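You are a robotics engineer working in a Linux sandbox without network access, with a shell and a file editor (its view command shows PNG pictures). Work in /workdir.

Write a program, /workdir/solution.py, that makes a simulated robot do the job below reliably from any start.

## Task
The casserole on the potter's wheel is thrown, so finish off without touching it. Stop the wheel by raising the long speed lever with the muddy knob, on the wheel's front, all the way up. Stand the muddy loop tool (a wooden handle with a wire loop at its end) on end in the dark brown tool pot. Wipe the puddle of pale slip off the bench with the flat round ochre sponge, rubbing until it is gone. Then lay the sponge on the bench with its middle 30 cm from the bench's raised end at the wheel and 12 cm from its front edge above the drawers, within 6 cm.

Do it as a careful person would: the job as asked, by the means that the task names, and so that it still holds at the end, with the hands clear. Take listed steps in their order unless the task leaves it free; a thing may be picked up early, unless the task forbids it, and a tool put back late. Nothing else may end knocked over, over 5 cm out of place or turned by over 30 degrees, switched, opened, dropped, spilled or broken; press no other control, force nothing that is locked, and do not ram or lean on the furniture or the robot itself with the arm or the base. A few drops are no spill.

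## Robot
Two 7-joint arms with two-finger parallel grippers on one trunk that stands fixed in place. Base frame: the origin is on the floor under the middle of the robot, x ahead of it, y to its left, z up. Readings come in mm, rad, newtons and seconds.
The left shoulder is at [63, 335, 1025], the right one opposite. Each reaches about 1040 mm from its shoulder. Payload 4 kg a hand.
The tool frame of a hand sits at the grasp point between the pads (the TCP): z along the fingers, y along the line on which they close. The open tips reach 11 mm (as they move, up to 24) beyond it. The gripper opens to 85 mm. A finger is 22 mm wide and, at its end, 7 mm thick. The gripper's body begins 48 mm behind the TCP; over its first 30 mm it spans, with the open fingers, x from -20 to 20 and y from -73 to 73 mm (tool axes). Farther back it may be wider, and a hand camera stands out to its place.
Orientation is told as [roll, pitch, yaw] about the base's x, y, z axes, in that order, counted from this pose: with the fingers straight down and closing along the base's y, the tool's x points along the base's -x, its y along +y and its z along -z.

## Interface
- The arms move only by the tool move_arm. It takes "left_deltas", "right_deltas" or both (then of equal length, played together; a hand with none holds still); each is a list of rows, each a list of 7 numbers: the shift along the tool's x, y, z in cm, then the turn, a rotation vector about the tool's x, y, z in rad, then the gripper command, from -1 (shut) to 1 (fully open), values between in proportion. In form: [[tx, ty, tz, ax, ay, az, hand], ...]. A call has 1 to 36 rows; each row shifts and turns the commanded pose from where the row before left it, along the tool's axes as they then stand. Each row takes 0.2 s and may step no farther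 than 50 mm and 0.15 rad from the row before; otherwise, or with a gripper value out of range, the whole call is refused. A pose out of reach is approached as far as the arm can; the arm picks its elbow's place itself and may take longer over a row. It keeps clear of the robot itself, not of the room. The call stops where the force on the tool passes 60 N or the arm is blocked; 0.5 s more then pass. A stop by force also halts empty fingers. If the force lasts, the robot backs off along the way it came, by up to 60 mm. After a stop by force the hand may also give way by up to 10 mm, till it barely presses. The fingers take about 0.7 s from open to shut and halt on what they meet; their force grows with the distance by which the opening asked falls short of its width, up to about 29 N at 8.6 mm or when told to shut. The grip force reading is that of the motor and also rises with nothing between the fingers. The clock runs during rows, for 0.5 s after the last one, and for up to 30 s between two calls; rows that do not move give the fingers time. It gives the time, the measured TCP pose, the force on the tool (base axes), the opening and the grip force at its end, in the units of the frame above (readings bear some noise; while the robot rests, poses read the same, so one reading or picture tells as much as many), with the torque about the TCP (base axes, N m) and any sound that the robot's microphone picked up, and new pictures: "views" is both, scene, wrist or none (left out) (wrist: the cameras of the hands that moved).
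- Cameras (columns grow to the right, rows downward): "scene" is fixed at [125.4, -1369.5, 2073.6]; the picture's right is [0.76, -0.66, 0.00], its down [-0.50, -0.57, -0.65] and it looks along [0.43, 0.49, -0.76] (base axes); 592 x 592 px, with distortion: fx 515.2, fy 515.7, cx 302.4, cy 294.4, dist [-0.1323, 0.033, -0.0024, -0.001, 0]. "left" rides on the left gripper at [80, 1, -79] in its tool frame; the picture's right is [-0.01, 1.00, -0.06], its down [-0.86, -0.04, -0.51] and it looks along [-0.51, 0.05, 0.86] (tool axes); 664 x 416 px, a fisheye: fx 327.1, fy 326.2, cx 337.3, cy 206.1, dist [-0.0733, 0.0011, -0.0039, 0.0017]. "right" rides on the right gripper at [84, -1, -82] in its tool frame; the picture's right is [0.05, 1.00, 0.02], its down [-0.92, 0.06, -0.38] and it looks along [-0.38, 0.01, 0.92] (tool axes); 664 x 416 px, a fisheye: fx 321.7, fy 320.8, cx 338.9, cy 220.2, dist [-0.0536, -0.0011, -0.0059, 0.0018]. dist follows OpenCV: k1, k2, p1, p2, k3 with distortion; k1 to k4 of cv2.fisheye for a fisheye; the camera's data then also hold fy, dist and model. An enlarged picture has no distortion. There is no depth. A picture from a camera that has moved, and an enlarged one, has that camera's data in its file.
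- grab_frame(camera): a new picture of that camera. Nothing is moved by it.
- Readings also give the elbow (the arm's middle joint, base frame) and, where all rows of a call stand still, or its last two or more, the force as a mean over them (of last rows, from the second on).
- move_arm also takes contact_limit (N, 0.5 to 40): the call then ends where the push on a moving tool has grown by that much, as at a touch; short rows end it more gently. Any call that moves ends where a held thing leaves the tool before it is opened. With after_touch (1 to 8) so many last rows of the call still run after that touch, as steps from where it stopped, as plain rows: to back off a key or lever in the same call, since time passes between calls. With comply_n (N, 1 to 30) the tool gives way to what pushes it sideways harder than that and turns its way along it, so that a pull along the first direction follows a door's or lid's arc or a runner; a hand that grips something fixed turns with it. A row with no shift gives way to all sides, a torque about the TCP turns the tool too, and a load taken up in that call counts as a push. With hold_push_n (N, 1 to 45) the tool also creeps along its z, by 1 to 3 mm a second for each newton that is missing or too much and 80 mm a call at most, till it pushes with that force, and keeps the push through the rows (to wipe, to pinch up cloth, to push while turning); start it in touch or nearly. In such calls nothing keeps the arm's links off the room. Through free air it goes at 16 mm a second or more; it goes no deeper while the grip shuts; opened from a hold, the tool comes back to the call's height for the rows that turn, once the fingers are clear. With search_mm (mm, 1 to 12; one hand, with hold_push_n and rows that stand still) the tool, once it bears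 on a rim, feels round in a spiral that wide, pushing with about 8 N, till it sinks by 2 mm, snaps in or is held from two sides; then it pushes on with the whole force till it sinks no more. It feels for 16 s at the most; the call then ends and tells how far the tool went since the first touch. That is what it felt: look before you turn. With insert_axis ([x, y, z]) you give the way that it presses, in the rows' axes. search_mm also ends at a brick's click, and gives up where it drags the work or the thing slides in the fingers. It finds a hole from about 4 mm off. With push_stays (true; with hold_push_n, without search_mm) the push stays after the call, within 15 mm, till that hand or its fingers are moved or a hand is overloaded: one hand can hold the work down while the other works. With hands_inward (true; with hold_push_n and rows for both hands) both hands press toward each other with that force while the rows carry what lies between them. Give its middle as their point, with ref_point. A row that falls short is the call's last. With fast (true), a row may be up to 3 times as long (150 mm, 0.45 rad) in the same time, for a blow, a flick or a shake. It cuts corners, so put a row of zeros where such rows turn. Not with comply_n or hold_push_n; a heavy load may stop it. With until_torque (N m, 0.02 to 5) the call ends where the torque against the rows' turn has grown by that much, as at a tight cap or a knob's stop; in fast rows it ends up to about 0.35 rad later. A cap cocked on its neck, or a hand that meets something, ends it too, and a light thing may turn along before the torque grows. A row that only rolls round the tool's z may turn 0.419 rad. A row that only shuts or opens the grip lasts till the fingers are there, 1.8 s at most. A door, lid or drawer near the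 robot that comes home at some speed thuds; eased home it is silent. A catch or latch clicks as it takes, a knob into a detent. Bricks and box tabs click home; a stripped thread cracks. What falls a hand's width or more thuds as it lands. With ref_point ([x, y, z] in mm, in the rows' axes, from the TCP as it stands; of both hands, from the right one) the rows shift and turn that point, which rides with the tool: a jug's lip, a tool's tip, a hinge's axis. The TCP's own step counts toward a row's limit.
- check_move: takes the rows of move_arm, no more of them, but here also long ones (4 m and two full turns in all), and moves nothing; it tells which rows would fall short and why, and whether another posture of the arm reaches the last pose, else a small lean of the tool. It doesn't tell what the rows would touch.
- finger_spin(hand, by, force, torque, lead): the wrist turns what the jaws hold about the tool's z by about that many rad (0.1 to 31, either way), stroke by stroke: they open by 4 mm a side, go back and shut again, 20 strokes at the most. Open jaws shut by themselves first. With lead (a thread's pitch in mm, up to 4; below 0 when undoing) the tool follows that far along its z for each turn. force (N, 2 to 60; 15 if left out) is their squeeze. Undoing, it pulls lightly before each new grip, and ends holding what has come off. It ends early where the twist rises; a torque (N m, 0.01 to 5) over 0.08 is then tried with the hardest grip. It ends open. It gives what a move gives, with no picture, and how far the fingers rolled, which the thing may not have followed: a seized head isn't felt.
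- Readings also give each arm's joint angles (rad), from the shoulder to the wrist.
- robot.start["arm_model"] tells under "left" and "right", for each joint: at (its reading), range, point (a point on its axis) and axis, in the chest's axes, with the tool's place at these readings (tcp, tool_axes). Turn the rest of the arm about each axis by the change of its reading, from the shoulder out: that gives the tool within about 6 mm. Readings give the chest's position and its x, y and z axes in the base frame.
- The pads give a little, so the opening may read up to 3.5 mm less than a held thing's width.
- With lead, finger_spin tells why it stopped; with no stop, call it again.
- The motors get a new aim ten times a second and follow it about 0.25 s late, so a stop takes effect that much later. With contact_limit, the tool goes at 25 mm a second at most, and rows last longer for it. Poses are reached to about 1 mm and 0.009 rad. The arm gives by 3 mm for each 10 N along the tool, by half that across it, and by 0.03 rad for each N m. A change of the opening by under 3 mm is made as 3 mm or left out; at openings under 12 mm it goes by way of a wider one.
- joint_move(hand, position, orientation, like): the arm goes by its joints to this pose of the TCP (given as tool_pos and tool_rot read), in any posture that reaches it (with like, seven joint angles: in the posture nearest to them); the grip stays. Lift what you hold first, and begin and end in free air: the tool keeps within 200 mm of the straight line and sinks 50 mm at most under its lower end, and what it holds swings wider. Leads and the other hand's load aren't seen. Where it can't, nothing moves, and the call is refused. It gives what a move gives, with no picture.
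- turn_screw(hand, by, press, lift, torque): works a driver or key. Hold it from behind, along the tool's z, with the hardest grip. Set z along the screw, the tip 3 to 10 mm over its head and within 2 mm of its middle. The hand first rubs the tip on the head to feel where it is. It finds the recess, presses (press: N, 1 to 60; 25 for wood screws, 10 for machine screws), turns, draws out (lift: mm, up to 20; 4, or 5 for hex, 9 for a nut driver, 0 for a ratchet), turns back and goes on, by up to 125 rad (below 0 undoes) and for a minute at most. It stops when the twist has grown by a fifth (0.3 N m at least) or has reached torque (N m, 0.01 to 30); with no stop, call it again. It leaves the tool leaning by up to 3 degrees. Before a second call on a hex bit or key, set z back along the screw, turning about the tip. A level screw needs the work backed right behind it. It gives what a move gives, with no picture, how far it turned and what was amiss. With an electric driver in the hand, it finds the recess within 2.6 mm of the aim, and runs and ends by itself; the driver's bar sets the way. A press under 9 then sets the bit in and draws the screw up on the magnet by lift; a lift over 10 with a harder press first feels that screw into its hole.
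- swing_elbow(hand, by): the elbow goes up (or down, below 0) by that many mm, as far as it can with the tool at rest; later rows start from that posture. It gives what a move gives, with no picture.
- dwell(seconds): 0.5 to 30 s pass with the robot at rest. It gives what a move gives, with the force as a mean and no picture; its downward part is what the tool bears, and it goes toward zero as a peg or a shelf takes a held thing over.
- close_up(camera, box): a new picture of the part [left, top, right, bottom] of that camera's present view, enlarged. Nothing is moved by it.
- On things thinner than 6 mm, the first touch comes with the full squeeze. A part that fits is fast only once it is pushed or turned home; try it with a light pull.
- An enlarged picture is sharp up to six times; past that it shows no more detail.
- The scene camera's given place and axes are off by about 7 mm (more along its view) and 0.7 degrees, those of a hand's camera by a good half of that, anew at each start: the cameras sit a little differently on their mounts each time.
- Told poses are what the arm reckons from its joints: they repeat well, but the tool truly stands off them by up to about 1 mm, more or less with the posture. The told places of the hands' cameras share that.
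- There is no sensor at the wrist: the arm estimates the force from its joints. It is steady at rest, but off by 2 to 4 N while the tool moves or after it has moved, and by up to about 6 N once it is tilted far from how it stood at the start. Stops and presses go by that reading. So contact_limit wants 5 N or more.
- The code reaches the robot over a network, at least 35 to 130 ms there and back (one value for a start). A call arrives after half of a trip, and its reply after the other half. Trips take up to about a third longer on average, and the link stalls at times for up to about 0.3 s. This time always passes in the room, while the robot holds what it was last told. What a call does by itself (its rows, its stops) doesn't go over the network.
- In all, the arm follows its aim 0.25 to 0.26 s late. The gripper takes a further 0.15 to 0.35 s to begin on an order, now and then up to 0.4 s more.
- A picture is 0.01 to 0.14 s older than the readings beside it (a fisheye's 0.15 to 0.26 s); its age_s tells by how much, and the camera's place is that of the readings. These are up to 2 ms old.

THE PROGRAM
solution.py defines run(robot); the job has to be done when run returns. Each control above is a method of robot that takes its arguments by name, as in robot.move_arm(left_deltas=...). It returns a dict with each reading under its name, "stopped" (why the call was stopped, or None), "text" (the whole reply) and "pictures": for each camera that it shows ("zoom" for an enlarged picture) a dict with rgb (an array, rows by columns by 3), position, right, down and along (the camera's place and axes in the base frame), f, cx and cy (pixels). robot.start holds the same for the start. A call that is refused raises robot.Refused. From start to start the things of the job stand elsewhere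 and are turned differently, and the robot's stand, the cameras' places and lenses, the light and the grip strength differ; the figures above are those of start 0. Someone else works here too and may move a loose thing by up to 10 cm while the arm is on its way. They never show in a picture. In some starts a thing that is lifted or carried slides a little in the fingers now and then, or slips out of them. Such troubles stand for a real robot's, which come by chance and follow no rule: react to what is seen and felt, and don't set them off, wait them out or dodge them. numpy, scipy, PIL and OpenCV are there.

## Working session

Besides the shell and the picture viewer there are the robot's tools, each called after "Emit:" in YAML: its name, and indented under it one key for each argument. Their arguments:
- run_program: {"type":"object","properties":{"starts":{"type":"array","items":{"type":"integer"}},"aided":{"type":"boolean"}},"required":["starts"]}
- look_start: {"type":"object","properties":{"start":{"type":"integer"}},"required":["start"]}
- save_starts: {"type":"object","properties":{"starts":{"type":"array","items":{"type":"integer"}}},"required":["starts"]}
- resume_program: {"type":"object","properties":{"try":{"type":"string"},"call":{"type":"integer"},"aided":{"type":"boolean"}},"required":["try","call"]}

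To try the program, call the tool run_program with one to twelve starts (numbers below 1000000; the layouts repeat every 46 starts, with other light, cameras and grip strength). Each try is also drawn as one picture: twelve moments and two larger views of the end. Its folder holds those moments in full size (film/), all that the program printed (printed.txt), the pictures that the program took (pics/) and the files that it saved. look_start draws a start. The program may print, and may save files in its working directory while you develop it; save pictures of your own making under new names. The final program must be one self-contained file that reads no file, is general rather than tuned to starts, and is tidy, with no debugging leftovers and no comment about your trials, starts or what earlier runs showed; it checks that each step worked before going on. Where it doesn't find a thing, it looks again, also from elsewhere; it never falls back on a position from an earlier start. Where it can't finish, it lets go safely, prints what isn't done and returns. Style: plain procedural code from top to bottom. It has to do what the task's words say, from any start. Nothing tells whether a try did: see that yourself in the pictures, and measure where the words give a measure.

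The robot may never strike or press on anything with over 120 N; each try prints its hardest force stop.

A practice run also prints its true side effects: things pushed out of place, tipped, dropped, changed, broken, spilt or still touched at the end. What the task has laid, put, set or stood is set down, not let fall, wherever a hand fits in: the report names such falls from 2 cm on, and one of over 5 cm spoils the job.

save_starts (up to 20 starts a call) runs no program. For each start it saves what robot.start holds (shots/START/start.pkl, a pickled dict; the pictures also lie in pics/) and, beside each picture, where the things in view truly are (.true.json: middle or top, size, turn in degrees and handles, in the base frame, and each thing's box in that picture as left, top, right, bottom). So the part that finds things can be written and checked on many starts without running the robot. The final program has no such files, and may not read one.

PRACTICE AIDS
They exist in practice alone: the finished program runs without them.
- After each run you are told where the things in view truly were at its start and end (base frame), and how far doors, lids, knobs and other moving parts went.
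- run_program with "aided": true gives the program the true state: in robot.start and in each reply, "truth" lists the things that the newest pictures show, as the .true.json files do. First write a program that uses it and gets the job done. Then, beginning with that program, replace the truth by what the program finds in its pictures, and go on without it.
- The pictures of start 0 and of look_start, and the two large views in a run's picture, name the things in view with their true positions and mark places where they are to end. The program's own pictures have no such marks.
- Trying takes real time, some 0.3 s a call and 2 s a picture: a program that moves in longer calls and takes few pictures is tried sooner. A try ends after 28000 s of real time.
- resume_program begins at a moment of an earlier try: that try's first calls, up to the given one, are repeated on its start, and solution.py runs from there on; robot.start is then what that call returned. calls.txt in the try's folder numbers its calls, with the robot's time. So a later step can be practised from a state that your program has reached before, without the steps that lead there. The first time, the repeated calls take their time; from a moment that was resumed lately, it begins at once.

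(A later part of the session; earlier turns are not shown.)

```bash
cd /workdir && wc -l src/*.py && cat src/a_head.py src/b_move.py
```

```text
   62 src/a_head.py
  347 src/b_move.py
  435 src/c_see.py
   45 src/c_stub.py
  515 src/d_job.py
   30 src/x_exp.py
   76 src/z_debug.py
 1510 total
"""Finish off at the potter's wheel: stop it, put the loop tool away, wipe the bench.

Lengths are in mm and angles in rad. Once the bench is found, all places are in its frame: the
origin is the front corner of its top at the raised end, x runs from the front edge to the wall,
y along the front edge toward the wheel, z up. A pose is a 4 x 4 matrix. The dict `job` holds
the robot, its last readings and what has been found so far.
"""
from itertools import product

import cv2
import numpy as np
from scipy import ndimage
from scipy.spatial import KDTree
from scipy.spatial.transform import Rotation

HANDS = ("left", "right")
X, Y, Z = np.eye(3)
DEG = np.pi / 180
FINGERS_DOWN = np.diag([-1.0, 1.0, -1.0])
OPEN, AROUND_TOOL, SQUEEZED, NEARLY_SHUT = 85.0, 42.0, 50.0, 14.0
CAMERA = np.array([82.0, 0.0, -82.0])
NO_LOAD = np.zeros((0, 5))
ATTEMPTS = 8
HEADINGS = np.arange(-120, 121, 10) * DEG
PRESSES = np.array([6, 6, 10, 10, 14]) * DEG
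FIELD = 61 * DEG
WRIST_TO_TCP, ARM_LENGTH = 310.0, 735.0
REST = np.array([-1.23, 0.0, 0.0, 1.8, -0.68, 1.57, 1.97])

# Sizes of the things.
ROD_RADIUS, KNOB_RADIUS, KNOB_MIDDLE, KNOB_STRAIGHT = 6.5, 17.0, 190.0, 9.0
LEVER_UP = 32.3 * DEG
TOOL_LENGTH, HANDLE_LENGTH, HANDLE_RADIUS = 130.0, 81.0, 7.5
POT_RADIUS, POT_WALL, POT_HEIGHT, POT_FLOOR = 47.0, 5.0, 115.0, 10.0
SPONGE_RADIUS, SPONGE_HEIGHT = 43.0, 25.0
SPONGE_GOAL = np.array([120.0, -300.0])

# The build of the work place: it tells where to look and what to keep clear of.
BENCH_HEIGHT = 715.0
LIP_WIDTH, LIP_HEIGHT = 26.0, 7.0
TRAY_FRONT, TRAY_TOP = 258.0, -32.0
LEVER_MOUNT = np.array([238.0, 143.0, -182.0])
KEEP_OUT = np.array([
    [[0, -2000, -800], [900, 0, 0]],           # bench
    [[-40, -2000, -800], [0, -80, -90]],       # drawer handles
    [[0, -26, 0], [450, 0, 7]],                # raised end
    [[272, -26, 0], [318, 0, 20]],             # clay on the raised end
    [[256, 0, -110], [700, 475, -28]],         # splash tray
    [[272, 0, -800], [700, 465, -100]],        # wheel housing
    [[320, 100, -100], [620, 400, 165]],       # casserole
    [[330, -2000, 0], [900, -268, 95]],        # low things at the back of the bench
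    [[405, -268, 0], [900, 0, 40]],
    [[240, -2000, 0], [900, -480, 25]],
    [[510, -2000, 0], [900, 70, 270]],         # tall things at the wall
], float)
SWEEP = [(130, -280, 0), (250, -160, 30), (220, -420, 10), (90, -130, 10), (110, -300, 35), (120, -520, 10)]
BENCH_CELLS = np.mgrid[3:420, -640:-28, 0:1][..., 0].transpose(1, 2, 0).astype(float)
TRUNK = np.array([[[-200, -445, 690], [175, 445, 745]], [[-100, -100, 0], [100, 100, 700]]], float)


class Mishap(Exception):
    """An attempt at a step went wrong."""
# ---------------------------------------------------------------- poses

def shift(v):
    T = np.eye(4)
    T[:len(v), 3] = v
    return T


def turn(axis, angle):
    T = np.eye(4)
    T[:3, :3] = Rotation.from_rotvec(axis * angle).as_matrix()
    return T


def apply(T, points):
    return np.asarray(points, float) @ T[:3, :3].T + T[:3, 3]


def norm(v):
    return np.linalg.norm(v, axis=-1)


def unit(v):
    return v / norm(v)[..., None]


def toward(heading):
    return np.array([np.cos(heading), np.sin(heading)])


def facing(heading, tilt):
    """Fingers leaning from straight down toward the heading, the camera on that side."""
    return turn(Z, heading) @ turn(Y, -tilt) @ turn(X, np.pi)


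def tip_reach(width):
    """How far the finger tips reach beyond the TCP at this opening."""
    return np.sqrt(57.15 ** 2 - (width / 2 - 6.2) ** 2) - 33.15


def hand_balls(width):
    """The hand as balls in the tool frame: x, y, z, radius, clearance wanted."""
    tip, half = tip_reach(width), width / 2
    side = np.array([
        [7.5, half + 3.5, tip - 3.5, 3.5, 2], [-7.5, half + 3.5, tip - 3.5, 3.5, 2],
        [0, half + 6, tip - 18, 10, 4], [0, half + 6, tip - 32, 11, 4],
        [0, half + 7, tip - 46, 14, 5], [0, half + 20, tip - 50, 13, 6],
        [0, half / 2 + 38, -55, 14, 8], [0, 57, -78, 14, 8],
        [0, half / 2 + 8, -48, 19, 8], [0, 22, -72, 21, 10], [58, 28, -153, 24, 15]])
    middle = [[0, 0, z, 41, 20] for z in (-125, -160, -200, -245)]
    middle += [[-42, 0, -98, 17, 10], [82, 0, -100, 21, 15], [55, 0, -115, 12, 15]]
    return np.vstack([side, side * [1, -1, 1, 1, 1], middle])


def lowest_tip(T, width):
    tips = hand_balls(width)
    tips = tips[tips[:, 3] < 4]
    return (apply(T, tips[:, :3])[:, 2] - tips[:, 3]).min()


def tips_at(place, attitude, width, height):
    """The pose with the pads' ends over a place and their lowest corner at this height."""
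    T = shift(place) @ attitude @ shift([0, 0, 8 - tip_reach(width)])
    return shift([0, 0, height - lowest_tip(T, width)]) @ T


def raised(T, height):
    """The pose moved straight up to this height, unless it is higher already."""
    return shift([0, 0, max(0.0, height - T[2, 3])]) @ T


# ---------------------------------------------------------------- arm model

def arm_chain(job, hand, q):
    """Tool poses, joint axes and joint points for rows of joint angles."""
    model = job["robot"].start["arm_model"][hand]
    chest = shift(job["now"]["chest position"])
    chest[:3, :3] = np.transpose(job["now"]["chest axes"])
    T = np.tile(np.linalg.inv(job["bench"]) @ chest, (len(q), 1, 1))
    axes, points = [], []
    for axis, point, angle in zip(np.array(model["axis"]), np.array(model["point"]),
                                  (q - model["at"]).T):
        axes.append(T[:, :3, :3] @ axis)
        points.append(T[:, :3, :3] @ point + T[:, :3, 3])
        joint = np.tile(np.eye(4), (len(q), 1, 1))
        joint[:, :3, :3] = Rotation.from_rotvec(np.outer(angle, axis)).as_matrix()
        joint[:, :3, 3] = point - joint[:, :3, :3] @ point
        T = T @ joint
    tool = shift(model["tcp"])
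    tool[:3, :3] = np.transpose(model["tool_axes"])
    return T @ tool, np.stack(axes, 1), np.stack(points, 1)


def pose_gap(A, B):
    """Shift and rotation vector that lead from poses A to poses B."""
    spin = Rotation.from_matrix(B[..., :3, :3] @ np.swapaxes(A[..., :3, :3], -1, -2))
    return B[..., :3, 3] - A[..., :3, 3], spin.as_rotvec()


def between(A, B, part):
    way, spin = pose_gap(A, B)
    T = A.copy()
    T[..., :3, :3] = Rotation.from_rotvec(spin * part).as_matrix() @ A[..., :3, :3]
    T[..., :3, 3] += way * part
    return T


def solve(job, hand, q, goals, rounds):
    """Damped least-squares steps of the joints toward the goal poses."""
    for _ in range(rounds):
        T, axes, points = arm_chain(job, hand, q)
        way, spin = pose_gap(T, goals)
        Jt = np.concatenate([np.cross(axes, T[:, None, :3, 3] - points) / 1000, axes], 2)
        gap = np.concatenate([way / 1000, spin], 1)[..., None]
        step = (Jt @ np.linalg.solve(np.swapaxes(Jt, 1, 2) @ Jt + 2e-4 * np.eye(6), gap))[..., 0]
        q = q + step / np.maximum(1, np.abs(step).max(1, keepdims=True) / 0.6)
    return q


def box_distance(boxes, points):
    beyond = np.maximum(boxes[:, 0] - points[..., None, :], points[..., None, :] - boxes[:, 1])
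    return norm(np.maximum(beyond, 0)).min(-1)


def free_space(job, points):
    """Distance from points to the furniture, the trunk and the wall of the pot."""
    free = np.minimum(box_distance(KEEP_OUT, points),
                      box_distance(TRUNK, apply(job["bench"], points)))
    if job["pot"] is not None:
        out = norm(points[..., :2] - job["pot"]) - POT_RADIUS
        top = POT_FLOOR + TOOL_LENGTH
        if not job["pot_filled"]:
            out, top = np.maximum(out, -out - POT_WALL), POT_HEIGHT
        free = np.minimum(free, np.hypot(np.maximum(out, 0), np.maximum(points[..., 2] - top, 0)))
    return free


def crowding(job, T, balls):
    """0 where the hand has the clearance it wants, 1 where it touches."""
    centres = balls[:, :3] @ np.swapaxes(T[..., :3, :3], -1, -2) + T[..., None, :3, 3]
    return np.maximum(0, 1 - ((free_space(job, centres) - balls[:, 3]) / balls[:, 4]).min(-1))


def strain(job, hand, q, balls, goals=None):
    """0 for an easy posture, 1 or more at a collision, a joint's end or a missed goal."""
    T, _, points = arm_chain(job, hand, q)
    part = np.linspace(0, 1, 6)[:, None]
    forearm = points[:, 3:4] * (1 - part) + points[:, 5:6] * part
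    low, high = np.transpose(job["robot"].start["arm_model"][hand]["range"])
    wrist = points[:, 5:6] * (1 - part) + T[:, None, :3, 3] * part
    other = arm_chain(job, HANDS[1 - HANDS.index(hand)], REST[None])[0][0]
    apart = norm(np.concatenate([forearm, wrist], 1) - apply(other, -70 * Z)).min(1)
    worst = [crowding(job, T, balls), 1 - (free_space(job, forearm).min(1) - 65) / 50,
             1 - (np.minimum(q - low, high - q).min(1) - 0.05) / 0.3, 1 - (apart - 190) / 60]
    if goals is not None:
        way, spin = pose_gap(T, goals)
        worst.append(norm(way) / 4 + norm(spin) / 0.03 - 0.25)
    return np.max(worst, 0)


def follow(job, hand, q, goals, balls, steps):
    """Play straight moves through: the last posture, the worst strain, the joints' travel."""
    start = arm_chain(job, hand, q)[0]
    worst = travel = np.zeros(len(q))
    for part in np.arange(1, steps + 1) / steps:
        aim, before = between(start, goals, part), q
        q = solve(job, hand, q, aim, 3)
        worst = np.maximum(worst, strain(job, hand, q, balls, aim))
        travel = travel + np.abs(q - before).max(1)
    way, spin = pose_gap(start, goals)
    whirl = travel / (0.3 + norm(way) / 100 + 2 * norm(spin))
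    return q, np.maximum(worst, 2 * whirl - 1.3), travel


def swing(job, hand, q, goals, balls):
    """The same for moves by the joints, which may not stray far from the straight line."""
    first, last = arm_chain(job, hand, q)[0][:, :3, 3], arm_chain(job, hand, goals)[0][:, :3, 3]
    worst = np.zeros(len(q))
    for part in np.arange(1, 11) / 10:
        posture = q + (goals - q) * part
        at = arm_chain(job, hand, posture)[0][:, :3, 3]
        sunk = np.minimum(first[:, 2], last[:, 2]) - at[:, 2]
        astray = norm(first + (last - first) * part - at)
        worst = np.max([worst, strain(job, hand, posture, balls), sunk / 20 - 1.2,
                        astray / 50 - 3], 0)
    return goals, worst, np.abs(goals - q).max(1)


def stretch(job, hand, T):
    """0 where the wrist is within easy reach of the shoulder, 1 at arm's length."""
    shoulder = arm_chain(job, hand, REST[None])[2][0, 1]
    far = norm(T[..., :3, 3] - WRIST_TO_TCP * T[..., :3, 2] - shoulder)
    return np.maximum(0, np.maximum(1 - (ARM_LENGTH - 2 - far) / 30, (320 - far) / 55))


def plan(job, hand, routes, costs, width):
    """Ways for this hand to play one of the routes: (cost, hand, route's index, posture).

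    The posture is that to swing into by the joints, or None to go there in a straight line.
    """
    balls = hand_balls(width)
    on_the_way = np.vstack([hand_balls(job["width"][hand]), job["load"]])
    rough = np.maximum(stretch(job, hand, routes), crowding(job, routes, balls)).max(1)
    costs = costs + 3 * rough ** 2
    picks = [i for i in np.argsort(costs) if rough[i] < 1][:70]
    if not picks:
        return []
    routes, now = routes[picks], np.tile(job["now"][hand + "_joint angles"], (len(picks), 1))
    ways = []
    for seed in [None, *product((-0.7, 0.0, 0.7), (1.0, -1.0))]:
        if seed is None:
            first, worst, travel = follow(job, hand, now, routes[:, 0], on_the_way, 14)
        else:
            q = np.tile([0, 0.8, seed[0], 1.5, 0, seed[1], 0], (len(picks), 1))
            q = (solve(job, hand, q, routes[:, 0], 18) + np.pi) % (2 * np.pi) - np.pi
            first, worst, travel = swing(job, hand, now, q, on_the_way)
            worst = np.maximum(worst, strain(job, hand, q, on_the_way, routes[:, 0]))
            lowest = np.minimum(pose(job, hand)[2, 3], routes[:, 0, 2, 3])
            travel = travel + np.where(lowest < 110, 12.0, 1.5)
        q = first
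        for leg in range(1, routes.shape[1]):
            q, more, _ = follow(job, hand, q, routes[:, leg], balls, 4)
            worst = np.maximum(worst, more)
        total = costs[picks] + 4 * worst ** 2 + 0.15 * travel + 0.2 * first[:, 2] ** 2
        ways += [(total[k], hand, picks[k], None if seed is None else first[k])
                 for k in np.flatnonzero(worst < 1)]
    return ways


# ---------------------------------------------------------------- moving

def pose(job, hand):
    T = shift(job["now"][hand + "_tool_pos"])
    T[:3, :3] = Rotation.from_euler("xyz", job["now"][hand + "_tool_rot"]).as_matrix() @ FINGERS_DOWN
    return np.linalg.inv(job["bench"]) @ T


def opening(job, hand):
    return job["now"][hand + "_gripper_width"]


def play(job, hand, rows, **options):
    """Play rows of move_arm; tell why they were stopped, or None."""
    for first in range(0, len(rows), 36):
        part = {hand + "_deltas": np.array(rows[first:first + 36], float).tolist()}
        job["now"] = job["robot"].move_arm(**part, **options)
        if job["now"]["stopped"]:
            return job["now"]["stopped"]
    return None


def move(job, hand, poses, step=40.0, **options):
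    """Go through the poses in straight lines, `step` mm a row."""
    rows, last = [], pose(job, hand)
    for goal in poses:
        way, spin = pose_gap(last, goal)
        count, start = int(max(norm(way) / step, norm(spin) / 0.13)) + 1, last
        for k in range(1, count + 1):
            T = between(start, goal, k / count)
            way, spin = pose_gap(np.eye(4), np.linalg.inv(last) @ T)
            rows.append([*way / 10, *spin, 2 * job["width"][hand] / OPEN - 1])
            last = T
    return play(job, hand, rows, **options)


def go(job, hand, poses, step=40.0):
    """A move that is to meet nothing and lose nothing."""
    stopped = move(job, hand, poses, step)
    if stopped or not arrived(job, hand, poses[-1]):
        raise Mishap(stopped or "the arm fell short")


def arrived(job, hand, T):
    way, spin = pose_gap(pose(job, hand), T)
    return norm(way) < 8 and norm(spin) < 0.06


def set_fingers(job, hand, width):
    job["width"][hand] = width
    play(job, hand, [[0, 0, 0, 0, 0, 0, 2 * width / OPEN - 1]] * 2)


def ease_fingers(job, hand, width):
    """Change the opening bit by bit, and move the hand so that the tips keep their depth."""
    widths = 110 - np.geomspace(110 - job["width"][hand], 110 - width, 6)
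    job["width"][hand] = width
    rows = []
    for before, after in zip(widths, widths[1:]):
        order = min(1.0, 2 * after / OPEN - 1)
        rows += [[0, 0, 0, 0, 0, 0, order],
                 [0, 0, (tip_reach(before) - tip_reach(after)) / 10, 0, 0, 0, order]]
    play(job, hand, rows)


def swing_to(job, hand, T, posture):
    T = job["bench"] @ T
    angles = Rotation.from_matrix(T[:3, :3] @ FINGERS_DOWN).as_euler("xyz")
    job["now"] = job["robot"].joint_move(hand=hand, position=T[:3, 3].tolist(),
                                         orientation=angles.tolist(),
                                         like=[float(a) for a in posture])


def rest(job, hand):
    """Bring an arm up beside the trunk, from where its camera looks over the work place."""
    T = arm_chain(job, hand, REST[None])[0][0]
    if job["busy"] == hand:
        job["busy"] = None
        move(job, hand, [raised(pose(job, hand), 220)])
    for _ in range(3):
        try:
            swing_to(job, hand, T, REST)
            break
        except job["robot"].Refused:
            here = pose(job, hand)
            move(job, hand, [raised(between(here, T, 0.4), min(T[2, 3], here[2, 3] + 200))])


def approach(job, what, routes, costs, width):
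    """Choose a hand and one of the routes, and go to its first pose: (hand, route's index).

    The costs are one list for both hands or a list for each. With every failed attempt they are
    stirred a little more, so that another way gets its turn.
    """
    routes, ways = np.array(routes), []
    stir = np.random.default_rng(job["attempt"]).random((len(HANDS), len(routes)))
    for hand, own in zip(HANDS, costs + 0.25 * max(0, job["attempt"] - 1) * stir):
        if len(job["load"]) and hand != job["busy"]:
            continue
        change = 0.0 if job["busy"] in (hand, None) else 0.4
        across = apply(job["bench"], routes[0, -1, :3, 3])[1] * (1 if hand == "right" else -1)
        ways += plan(job, hand, routes, own + change + max(0, across) / 400, width)
    for _, hand, index, posture in sorted(ways, key=lambda way: way[0])[:12]:
        if job["busy"] not in (hand, None):
            rest(job, job["busy"])
        job["busy"] = hand
        try:
            if posture is None:
                move(job, hand, [routes[index, 0]])
            else:
                swing_to(job, hand, routes[index, 0], posture)
        except job["robot"].Refused:
            continue
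        if job["now"]["stopped"] or not arrived(job, hand, routes[index, 0]):
            raise Mishap(job["now"]["stopped"] or "the arm fell short of " + what)
        print("   approach", what, hand, "swing" if posture is not None else "", "%.1f" % _)  #dbg
        return hand, index
    raise Mishap("no arm reaches " + what)
```

```bash
cd /workdir && cat src/c_see.py
```

```text
# ---------------------------------------------------------------- pictures

def to_pixels(view, points):
    """Column and row at which a camera sees points of the base frame."""
    q = (points - view["position"]) @ np.transpose([view["right"], view["down"], view["along"]])
    off = norm(q[..., :2]) + 1e-9
    angle = np.arctan2(off, q[..., 2])
    out, terms = angle, list(view.get("dist", []))
    if view.get("model") != "fisheye":
        out, terms = np.tan(np.minimum(angle, FIELD)), terms[:2]
    out = out * np.polyval(terms[::-1] + [1], out ** 2)
    focal = np.array([view["f"], view.get("fy", view["f"])])
    pixels = q[..., :2] * (out / off)[..., None] * focal + [view["cx"], view["cy"]]
    return np.where(angle[..., None] < FIELD, pixels, -1000.0)


def blank(view, points):
    """Mark as unseen (NaN) what lies behind a body with these corners in the base frame."""
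    outline = to_pixels(view, points)
    outline = outline[outline[..., 0] != -1000].clip(-9999, 9999).astype(np.int32)
    if len(outline):
        cv2.fillConvexPoly(view["colours"], cv2.convexHull(outline), (np.nan,) * 3)


def make_view(job, shot, camera):
    """A picture that is blank where the camera's own hand or its load hide the room."""
    view = dict(shot, shot=shot, camera=camera, colours=shot["rgb"].astype(np.float32))
    if camera in HANDS:
        T = job["bench"] @ pose(job, camera)
        view["position"] = shot["position"] + T[:3, :3] @ job["camera_error"][camera]
        load = job["load"] if camera == job["busy"] else NO_LOAD
        balls = np.vstack([hand_balls(opening(job, camera)), load])
        for ball in balls[balls[:, 2] > -80]:
            blank(view, apply(T, ball[:3]) + (ball[3] + 2) * unit(grid(*[[-3, -1, 1, 3]] * 3)))
    return view


def without_pot(job, view):
    view = dict(view, colours=view["colours"].copy())
    if job["pot"] is not None:
        foot = [*job["pot"], 0] + (POT_RADIUS + 1) * circle(24)
        blank(view, apply(job["bench"], [foot, foot + POT_HEIGHT * Z]))
    return view


def picture(job, camera):
    """A new view, taken once the arm has settled: pictures are older than their readings."""
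    job["now"] = job["robot"].dwell(seconds=0.5)
    return make_view(job, job["robot"].grab_frame(camera=camera)["pictures"][camera], camera)


def close_up(job, view, place, radius):
    """An enlarged picture of a place in the camera's present view."""
    rim = to_pixels(view, apply(job["bench"], place + radius * circle(16)))
    rim = np.clip(rim[rim[:, 0] > -1000], 0, np.array(view["rgb"].shape[1::-1]) - 1)
    if len(rim) == 0 or np.ptp(rim, axis=0).min() < 20:
        return view
    box = [int(side) for side in (*rim.min(0), *rim.max(0))]
    shot = job["robot"].close_up(camera=view["camera"], box=box)["pictures"]["zoom"]
    return make_view(job, shot, view["camera"])


def grid(*axes):
    return np.stack(np.meshgrid(*axes, indexing="ij"), -1).astype(float)


def circle(count):
    angles = np.arange(count) * 2 * np.pi / count
    return np.stack([np.cos(angles), np.sin(angles), 0 * angles], -1)


def sample(job, view, points):
    """The colours that a view shows at points."""
    pixels = to_pixels(view, apply(job["bench"], points)).astype(np.float32)
    colours = cv2.remap(view["colours"], pixels.reshape(len(points), -1, 2), None,
                        cv2.INTER_LINEAR, borderValue=(np.nan,) * 3)
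    return colours.reshape(points.shape)


def eye(job, view):
    return apply(np.linalg.inv(job["bench"]), view["position"])


def on_bench(job, view, points, end=-LIP_WIDTH):
    """The same, but blank where the points are not seen against the bench's top."""
    camera = eye(job, view)
    behind = camera + (points - camera) * camera[2] / (camera[2] - points[..., 2:])
    inside = (behind[..., :1] > 3) & (behind[..., 1:2] < end)
    return np.where(inside, sample(job, view, points), np.nan)


def light(colours):
    return np.log(colours.mean(-1) + 15)


def pallor(colours):
    """High for the bench's top, lower for the reddish floor and for shade."""
    return 2.5 * np.log(colours[..., 1] + 40) - 1.5 * np.log(colours[..., 0] + 40)


def warmth(colours):
    """High for ochre, low for the pale slip."""
    return np.log((colours[..., :2].mean(-1) + 15) / (colours[..., 2] + 15))


def brownness(colours):
    return warmth(colours) - 0.3 * light(colours)


def capped(step, typical):
    """Contrasts squeezed into -1 to 1, so that no single edge prevails; 0 where unseen."""
    return np.nan_to_num(step / (np.abs(step) + typical))


def climb(score, start, spans, count=7, rounds=4):
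    """Search ever finer grids of parameters for the best score: (parameters, score)."""
    best, spans = np.array(start, float), np.array(spans, float)
    for _ in range(rounds):
        steps = [np.linspace(-span, span, count if span else 1) for span in spans]
        rows = best + grid(*steps).reshape(-1, len(best))
        scores = score(rows)
        best, spans, count = rows[np.argmax(scores)], spans * 2 / (count - 1), 7
    return best, scores.max()


def placed(points, lines):
    """The points turned about z and shifted, once for each line (x, y, yaw)."""
    turns = Rotation.from_rotvec(lines * Z).as_matrix()
    return points @ np.swapaxes(turns, 1, 2) + lines[:, None] * (X + Y)


def camera_error(hand, replies):
    """How far a hand's camera sits off its told place, from where it sees the open finger tips."""
    tip, half = tip_reach(OPEN) - 1, OPEN / 2
    edges = [([-10, half, z], -X) for z in tip - np.arange(4, 27, 2)]
    edges += [([10, half + 1.5, z], X) for z in tip - np.arange(4, 27, 4)]
    edges += [([10.5, half + 6.5, z], X) for z in tip - np.arange(2, 12, 2)]
    edges += [([x, half, tip], Z) for x in np.arange(-7, 7.1, 1.4)]
    edges += [([10.5, half + y, tip], X) for y in np.arange(1, 5.6, 0.6)]
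    points, outward = (np.vstack([part, part * [1, -1, 1]]) for part in np.swapaxes(edges, 0, 1))

    def score(errors):
        total = -0.02 * norm(errors) ** 2
        for reply, depth in product(replies, (0.7, 1.8)):
            shot = reply["pictures"][hand]
            view = dict(shot, colours=np.log(shot["rgb"] + np.float32(15)))
            frame = {"bench": pose({"now": reply, "bench": np.eye(4)}, hand)}
            outer, inner = (sample(frame, view, points + side * outward - errors[:, None])
                            for side in (depth, -depth))
            total = total + capped(norm(outer - inner), 0.5).sum(1)
        return total

    return climb(score, [0, 0, 0], [13, 13, 13], 19)[0]


# ---------------------------------------------------------------- finding the bench

def bench_outline():
    """Points on the bench's front edge and raised end, and the ways inward from them."""
    front = [[0, y, 0] for y in np.arange(-700, -39, 20)]
    end = [[x, 0, LIP_HEIGHT] for x in np.arange(10, 231, 10)]
    return np.array(front + end, float), np.array([X] * len(front) + [-Y] * len(end))


def search_bench(job, views):
    """Where the pale top and the wheel's tray stand out from the floor: a rough frame."""
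    cell, reach = 6.0, 130
    corners = [np.arange(120, 800, cell), np.arange(-700, 450, cell)]
    floor = grid(*[np.arange(-reach, len(c) + reach) * cell + c[0] for c in corners], [BENCH_HEIGHT])
    slopes = 0
    for view in views:
        colours = sample(dict(job, bench=np.eye(4)), view, floor[:, :, 0])
        slope = np.stack(np.gradient(pallor(colours)), -1)
        slope = np.nan_to_num(slope / (norm(slope)[..., None] + 0.1))
        blur = 1.5 if view["camera"] in HANDS else 3.0
        slopes = slopes + blur * cv2.GaussianBlur(slope, (0, 0), blur)
    points, inward = bench_outline()
    others = [([TRAY_FRONT - 25, y, 0], 0.5 * X) for y in range(60, 420, 20)]
    others += [([0, y, 0], -X) for y in range(30, 170, 20)] + [([x, 0, 0], Y) for x in range(-170, -29, 20)]
    points, inward = np.vstack([points, [p for p, _ in others]]), np.vstack([inward, [n for _, n in others]])
    found = []
    for yaw in np.arange(-70, 71) * DEG:
        cells = reach + np.round(apply(turn(Z, yaw), points) / cell).astype(int)
        votes = sum(slopes[i:i + len(corners[0]), j:j + len(corners[1])] @ way[:2].astype(np.float32)
                    for (i, j, _), way in zip(cells, apply(turn(Z, yaw), inward)))
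        i, j = np.unravel_index(np.argmax(votes), votes.shape)
        found.append((votes[i, j], corners[0][i], corners[1][j], yaw))
    _, x, y, yaw = max(found)
    return shift([x, y, BENCH_HEIGHT]) @ turn(Z, yaw)


def fit_bench(job, views):
    """Fit the bench's frame to the edges of its top: (frame, share of them that was seen)."""
    points, inward = bench_outline()

    def steps(rows, depth):
        inner, outer = (placed(points + side * inward, rows) for side in (depth, -depth))
        return np.array([capped(pallor(sample(job, view, inner)) - pallor(sample(job, view, outer)), 0.3)
                         for view in views])

    best, _ = climb(lambda rows: (steps(rows, 6.0) + steps(rows, 2.5)).sum((0, 2)),
                    [0, 0, 0], [30, 30, 3.5 * DEG], 15, 3)
    frame = job["bench"] @ shift(best[:2]) @ turn(Z, best[2])
    return frame, (steps(best[None], 8.0).max(0) > 0.2).mean()


# ---------------------------------------------------------------- finding the lever

def lever_outline(pivots, angles, camera):
    """Points on the outline of rod and knob as a camera there sees it, and the ways outward."""
    axis = np.stack([0 * angles, np.cos(angles), np.sin(angles)], -1)[:, None]
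    sight = unit(pivots[:, None] + KNOB_MIDDLE * axis - camera)
    across = unit(np.cross(axis, sight))
    marks = [(s, ROD_RADIUS, a) for s in range(35, 150, 14) for a in (90, -90)]
    marks += [(KNOB_MIDDLE + KNOB_STRAIGHT, KNOB_RADIUS, a) for a in range(-90, 91, 18)]
    marks += [(KNOB_MIDDLE - KNOB_STRAIGHT, KNOB_RADIUS, side * a)
              for a in range(90, 145, 18) for side in (1, -1)]
    along, radius, around = np.transpose(marks)[..., None]
    outward = np.cos(around * DEG) * np.cross(sight, across) + np.sin(around * DEG) * across
    return pivots[:, None] + along * axis + radius * outward, outward


def find_lever(job, views, pivot, doubt):
    """The pale lever before the dark housing, within `doubt` of this pivot: (pivot, angle) or None."""
    def steps(rows, view, depth):
        points, outward = lever_outline(rows[:, :3], rows[:, 3], eye(job, view))
        inner, outer = (light(sample(job, view, points + side * outward)) for side in (-depth, depth))
        return capped(inner - outer, 0.6)

    def score(rows):
        fit = sum(steps(rows, view, depth).sum(1) for view in views for depth in (1.5, 4.0))
        return fit - (norm(rows[:, :3] - pivot) / 12) ** 2

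    best, _ = climb(score, [*pivot, LEVER_UP / 2], [doubt, doubt, doubt, 0.6 * LEVER_UP], 11, 1)
    for reach in (0.4, 0.2, 0.1):
        best, _ = climb(score, best, reach * np.array([doubt, doubt, doubt, 8 * DEG]), 7, 2)
    if max((steps(best[None], view, 5.0) > 0.25).mean() for view in views) < 0.6:
        return None
    return best[:3], best[3]


# ---------------------------------------------------------------- finding the pot and the sponge

def bench_colour(job, view):
    colours = sample(job, view, grid(range(20, 330, 10), range(-600, -40, 10), [0])).reshape(-1, 3)
    colours = colours[np.isfinite(colours[:, 0])]
    return np.median(colours, 0) if len(colours) else np.full(3, np.nan)


def find_disc(job, view, measure, least, radius, height, share):
    """The level disc whose measure tops its surroundings', and the bench's by `least`, or None."""
    floor = measure(bench_colour(job, view)) + least

    def rings(centres, side):
        return centres[:, None] + (radius + side) * circle(36)

    def steps(centres):
        inner, outer = (measure(on_bench(job, view, rings(centres, side), 0)) for side in (-9, 9))
        steps = capped(inner - np.fmax(outer, floor), least)
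        return np.maximum(steps, 0) * (box_distance(KEEP_OUT, centres * [1, 1, 0] + 15 * Z) > 0)[:, None]

    def edge(centres):
        return sum(capped(measure(sample(job, view, rings(centres, -depth)))
                          - measure(sample(job, view, rings(centres, depth))), least)
                   for depth in (2, 5)).sum(1)

    best, _ = climb(lambda rows: steps(rows).sum(1), [230, -350, height], [230, 330, 0], 100, 1)
    best, _ = climb(edge, best, [9, 9, 0], 7, 3)
    job["dbg"] = (100 * np.sort(steps(best[None])[0])[[3, 14]]).astype(int)  #dbg
    steep = unit(eye(job, view) - best)[2] > 0.45
    return best[:2] if steep and (steps(best[None]) > 0.25).mean() > share else None


def find_pot(job, view, share=0.6):
    return find_disc(job, view, lambda c: warmth(c) - light(c), 0.7, POT_RADIUS - POT_WALL, POT_HEIGHT, share)


def find_sponge(job, view):
    return find_disc(job, view, lambda c: warmth(c) + 0.3 * light(c), 0.2, SPONGE_RADIUS, 15.0, 0.6)


# ---------------------------------------------------------------- finding the loop tool

def lying(line):
    """The pose of the tool on the bench: origin in the middle of its handle, x toward the loop."""
    return shift([*line[:2], HANDLE_RADIUS]) @ turn(Z, line[2])


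def handle_score(job, view, lines):
    """How well lines (x, y, yaw) match a mottled brown bar with bare bench on both sides."""
    points = grid(np.linspace(-33, 33, 12), [-12, -4.5, 0, 4.5, 12], [HANDLE_RADIUS])
    colours = on_bench(job, view, placed(points.reshape(-1, 3), lines))
    colours = colours.reshape(len(lines), -1, 5, 3)
    brown, bench = brownness(colours), brownness(bench_colour(job, view))
    inside = np.minimum(brown[..., 1:3].mean(-1), brown[..., 2:4].mean(-1))
    beside = np.maximum(brown[..., 0], brown[..., 4])
    mottle = np.abs(np.diff(light(colours), axis=1)) @ [-1, 0.5, 1, 0.5, -1]
    bar = capped(inside - beside - 2 * np.maximum(0, beside - bench - 0.35), 0.3).mean(1)
    mottle = capped(mottle, 0.15).mean(1)
    return 0.4 * bar + 0.6 * np.minimum(bar, mottle)


def align(job, view, line):
    """Shift a line sideways and turn it, till the handle's sides lie along it."""
    def lines(rows):
        return line + rows[:, :1] * lying(line)[:3, 1] + rows[:, 1:] * Z

    def brown(rows, side):
        points = grid(range(-32, 33, 4), np.array([-1, 1]) * (HANDLE_RADIUS + side), [HANDLE_RADIUS])
        return brownness(on_bench(job, view, placed(points.reshape(-1, 3), lines(rows))))

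    def score(rows):
        return sum(capped(brown(rows, -depth) - brown(rows, depth), 0.4) for depth in (2, 4)).sum(1)

    return lines(climb(score, [0, 0], [7, 12 * DEG], 15, 3)[0][None])[0]


def tool_profile(job, view, line, along):
    """Signs of the tool along a line, from -1 to 1: a brown bar, edges as wide as it, any edges."""
    strip = on_bench(job, view, apply(lying(line), grid(along, range(-26, 27), [0])[:, :, 0]))
    strip = cv2.GaussianBlur(strip, (3, 7), sigmaX=0.8, sigmaY=1.5)
    halves = np.array([strip[:, 26:], strip[:, 26::-1]])
    inside, beside = halves[:, :, 1:7].mean(2), halves[:, :, 12:15].mean(2)
    brown = warmth(inside) - warmth(beside) + 0.3 * np.abs(light(inside) - light(beside))
    edges = norm(np.diff(np.log(halves + 15), 2, axis=2)) + 0.005
    plain = np.fmin(*edges[..., 14:].mean(2))
    wide, lined = (np.log(edges[..., span].mean(2).min(0) / plain) for span in np.s_[6:9, :11])
    return np.array([capped(brown.min(0) - 0.17, 0.1), capped(wide - 0.9, 0.3),
                     capped(lined - 0.5, 0.3)])


def tool_ends(job, view, line):
    """Slide the tool, either way round, along a line to where it fits: (line, whether for sure)."""
    along, tool = np.arange(-100, 150), np.arange(TOOL_LENGTH)
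    handle, loop = tool < HANDLE_LENGTH, tool > TOOL_LENGTH - 25
    fits = []
    for turned in (line, line + np.pi * Z):
        brown, wide, lined = tool_profile(job, view, turned, along)
        of_handle = np.correlate(1.5 * brown + wide + lined, handle)
        scores = of_handle + np.correlate(wide, loop) + np.correlate(lined, ~handle)
        best = np.argmax(scores)
        fits.append((scores[best], of_handle[best],
                     turned + (along[best] + HANDLE_LENGTH / 2) * lying(turned)[:3, 0]))
    (reverse, _, _), (score, of_handle, line) = sorted(fits, key=lambda fit: fit[0])
    job["dbg"] = "%d %d" % (of_handle, score - reverse)  #dbg
    return line, of_handle > 105 and score > reverse + 15


def find_tool(job, view):
    """The loop tool on the bench: x and y of the handle's middle, yaw toward the loop; or None."""
    view, cells = without_pot(job, view), BENCH_CELLS[::3, ::3] + HANDLE_RADIUS * Z
    brown = brownness(on_bench(job, view, cells)) - brownness(bench_colour(job, view))
    brown = ndimage.uniform_filter(np.nan_to_num(brown), 3)
    narrow = brown - 1.5 * np.abs(ndimage.grey_opening(brown, 9))
    narrow[box_distance(KEEP_OUT[3:], cells) < 25] = -1
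    places = cells.reshape(-1, 3)[np.argsort(-narrow, axis=None)[:1000]] * [1, 1, 0]
    lines = np.vstack([places + yaw * Z for yaw in np.arange(0, 180, 6) * DEG])
    scores = handle_score(job, view, lines)
    for _ in range(3):
        if scores.max() < 0.22:
            break
        line = lines[np.argmax(scores)]
        scores[norm(lines[:, :2] - line[:2]) < 50] = 0
        near = without_pot(job, close_up(job, view, line * [1, 1, 0], 130))
        for _ in range(2):
            line, sure = tool_ends(job, near, align(job, near, line))
        if sure:
            return line
    return None


def tool_stays(job, view, line):
    """Whether the handle, as far as it can be seen, still lies on this line from end to end."""
    signs = tool_profile(job, view, align(job, view, line), np.arange(-72, 40))
    beyond, _, *handle = signs.reshape(3, 7, -1).mean((0, 2))
    job["dbg"] = (np.array([beyond, *handle]) * 100).astype(int)  #dbg
    return beyond < 0.25 and min(handle) > -0.15


def pot_holds_tool(job, view):
    """Whether the ochre handle shows in the pot's dark mouth."""
    mouth = [*job["pot"], POT_HEIGHT] + np.sqrt(np.linspace(9, 37 ** 2, 20))[:, None, None] * circle(60)
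    colours, bench = sample(job, view, mouth), bench_colour(job, view)
    ochre = (light(colours) > light(bench) - 0.9) & (warmth(colours) > warmth(bench) + 0.1)
    print("  ochre in pot %d" % (1000 * ochre.mean()))  #dbg
    return ochre.mean() > 0.028


# ---------------------------------------------------------------- finding the slip

def patches(mask):
    """Each patch of a mask, holes filled, in a box with some room around it: (box, patch)."""
    labels, _ = ndimage.label(mask)
    for label, box in enumerate(ndimage.find_objects(labels), 1):
        box = tuple(slice(max(0, side.start - 7), side.stop + 7) for side in box)
        if 8 < (labels[box] == label).sum() < 30000:
            yield box, ndimage.binary_fill_holes(labels[box] == label)


def find_slip(job, view):
    """Which of the BENCH_CELLS lie in sharply rimmed patches paler than the bench around them."""
    colours, bench = cv2.GaussianBlur(sample(job, view, BENCH_CELLS), (5, 5), 1), bench_colour(job, view)
    warm, bright = warmth(colours) - warmth(bench), light(colours) - light(bench)
    edge = norm(norm(np.stack(np.gradient(np.log(colours + 15), axis=(0, 1)), -1)))
    rim = ndimage.maximum_filter(np.nan_to_num(edge), 7) > 0.015
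    masks = [warm + 5 * edge < level for level in np.arange(-0.3, 0.15, 0.015)]
    masks += [ndimage.binary_opening(edge < level, iterations=6) for level in (0.008, 0.012, 0.016)]
    slip = np.zeros(warm.shape, bool)
    for mask in masks:
        for box, patch in patches(mask):
            away, nearest = ndimage.distance_transform_edt(~patch, return_indices=True)
            warmer, brighter = ((shade[box] - shade[box][tuple(nearest)])[(away > 3) & (away < 6)]
                                for shade in (warm, bright))
            plump = patch.sum() > max(3000, 0.9 * cv2.contourArea(cv2.convexHull(np.argwhere(patch))))
            if (rim[box][away == 1].mean() > 0.85 and np.median(bright[box][patch]) > -0.4
                    and ((warmer > 0.045) & (brighter > -0.2)).mean() > (0.55 if plump else 0.9)):
                slip[box] |= away < 1.5
    return slip


def find_puddle(job, view):
    """The places (x, y) under the largest patch of slip, or None if that is no puddle."""
    labels, _ = ndimage.label(find_slip(job, view) & (box_distance(KEEP_OUT, BENCH_CELLS + Z) > 0))
    sizes = np.bincount(labels[labels > 0], minlength=1)
    return BENCH_CELLS[labels == np.argmax(sizes), :2] if sizes.max() > 4000 else None


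def find_bare_spot(job, view, used):
    """A place near the front edge where nothing lies on the bench, apart from those used."""
    spots = grid([60, 85, 110], range(-480, -79, 20), [0]).reshape(-1, 3)
    around = np.vstack([radius * circle(60) for radius in range(5, 51, 5)])
    brown = brownness(sample(job, view, spots[:, None] + around))
    brown = np.nan_to_num(brown - brownness(bench_colour(job, view)), nan=0.5)
    clutter = (np.abs(brown) ** 3).mean(1) + sum(norm(spots[:, :2] - spot) < 110 for spot in used)
    return spots[np.argmin(clutter), :2]
```

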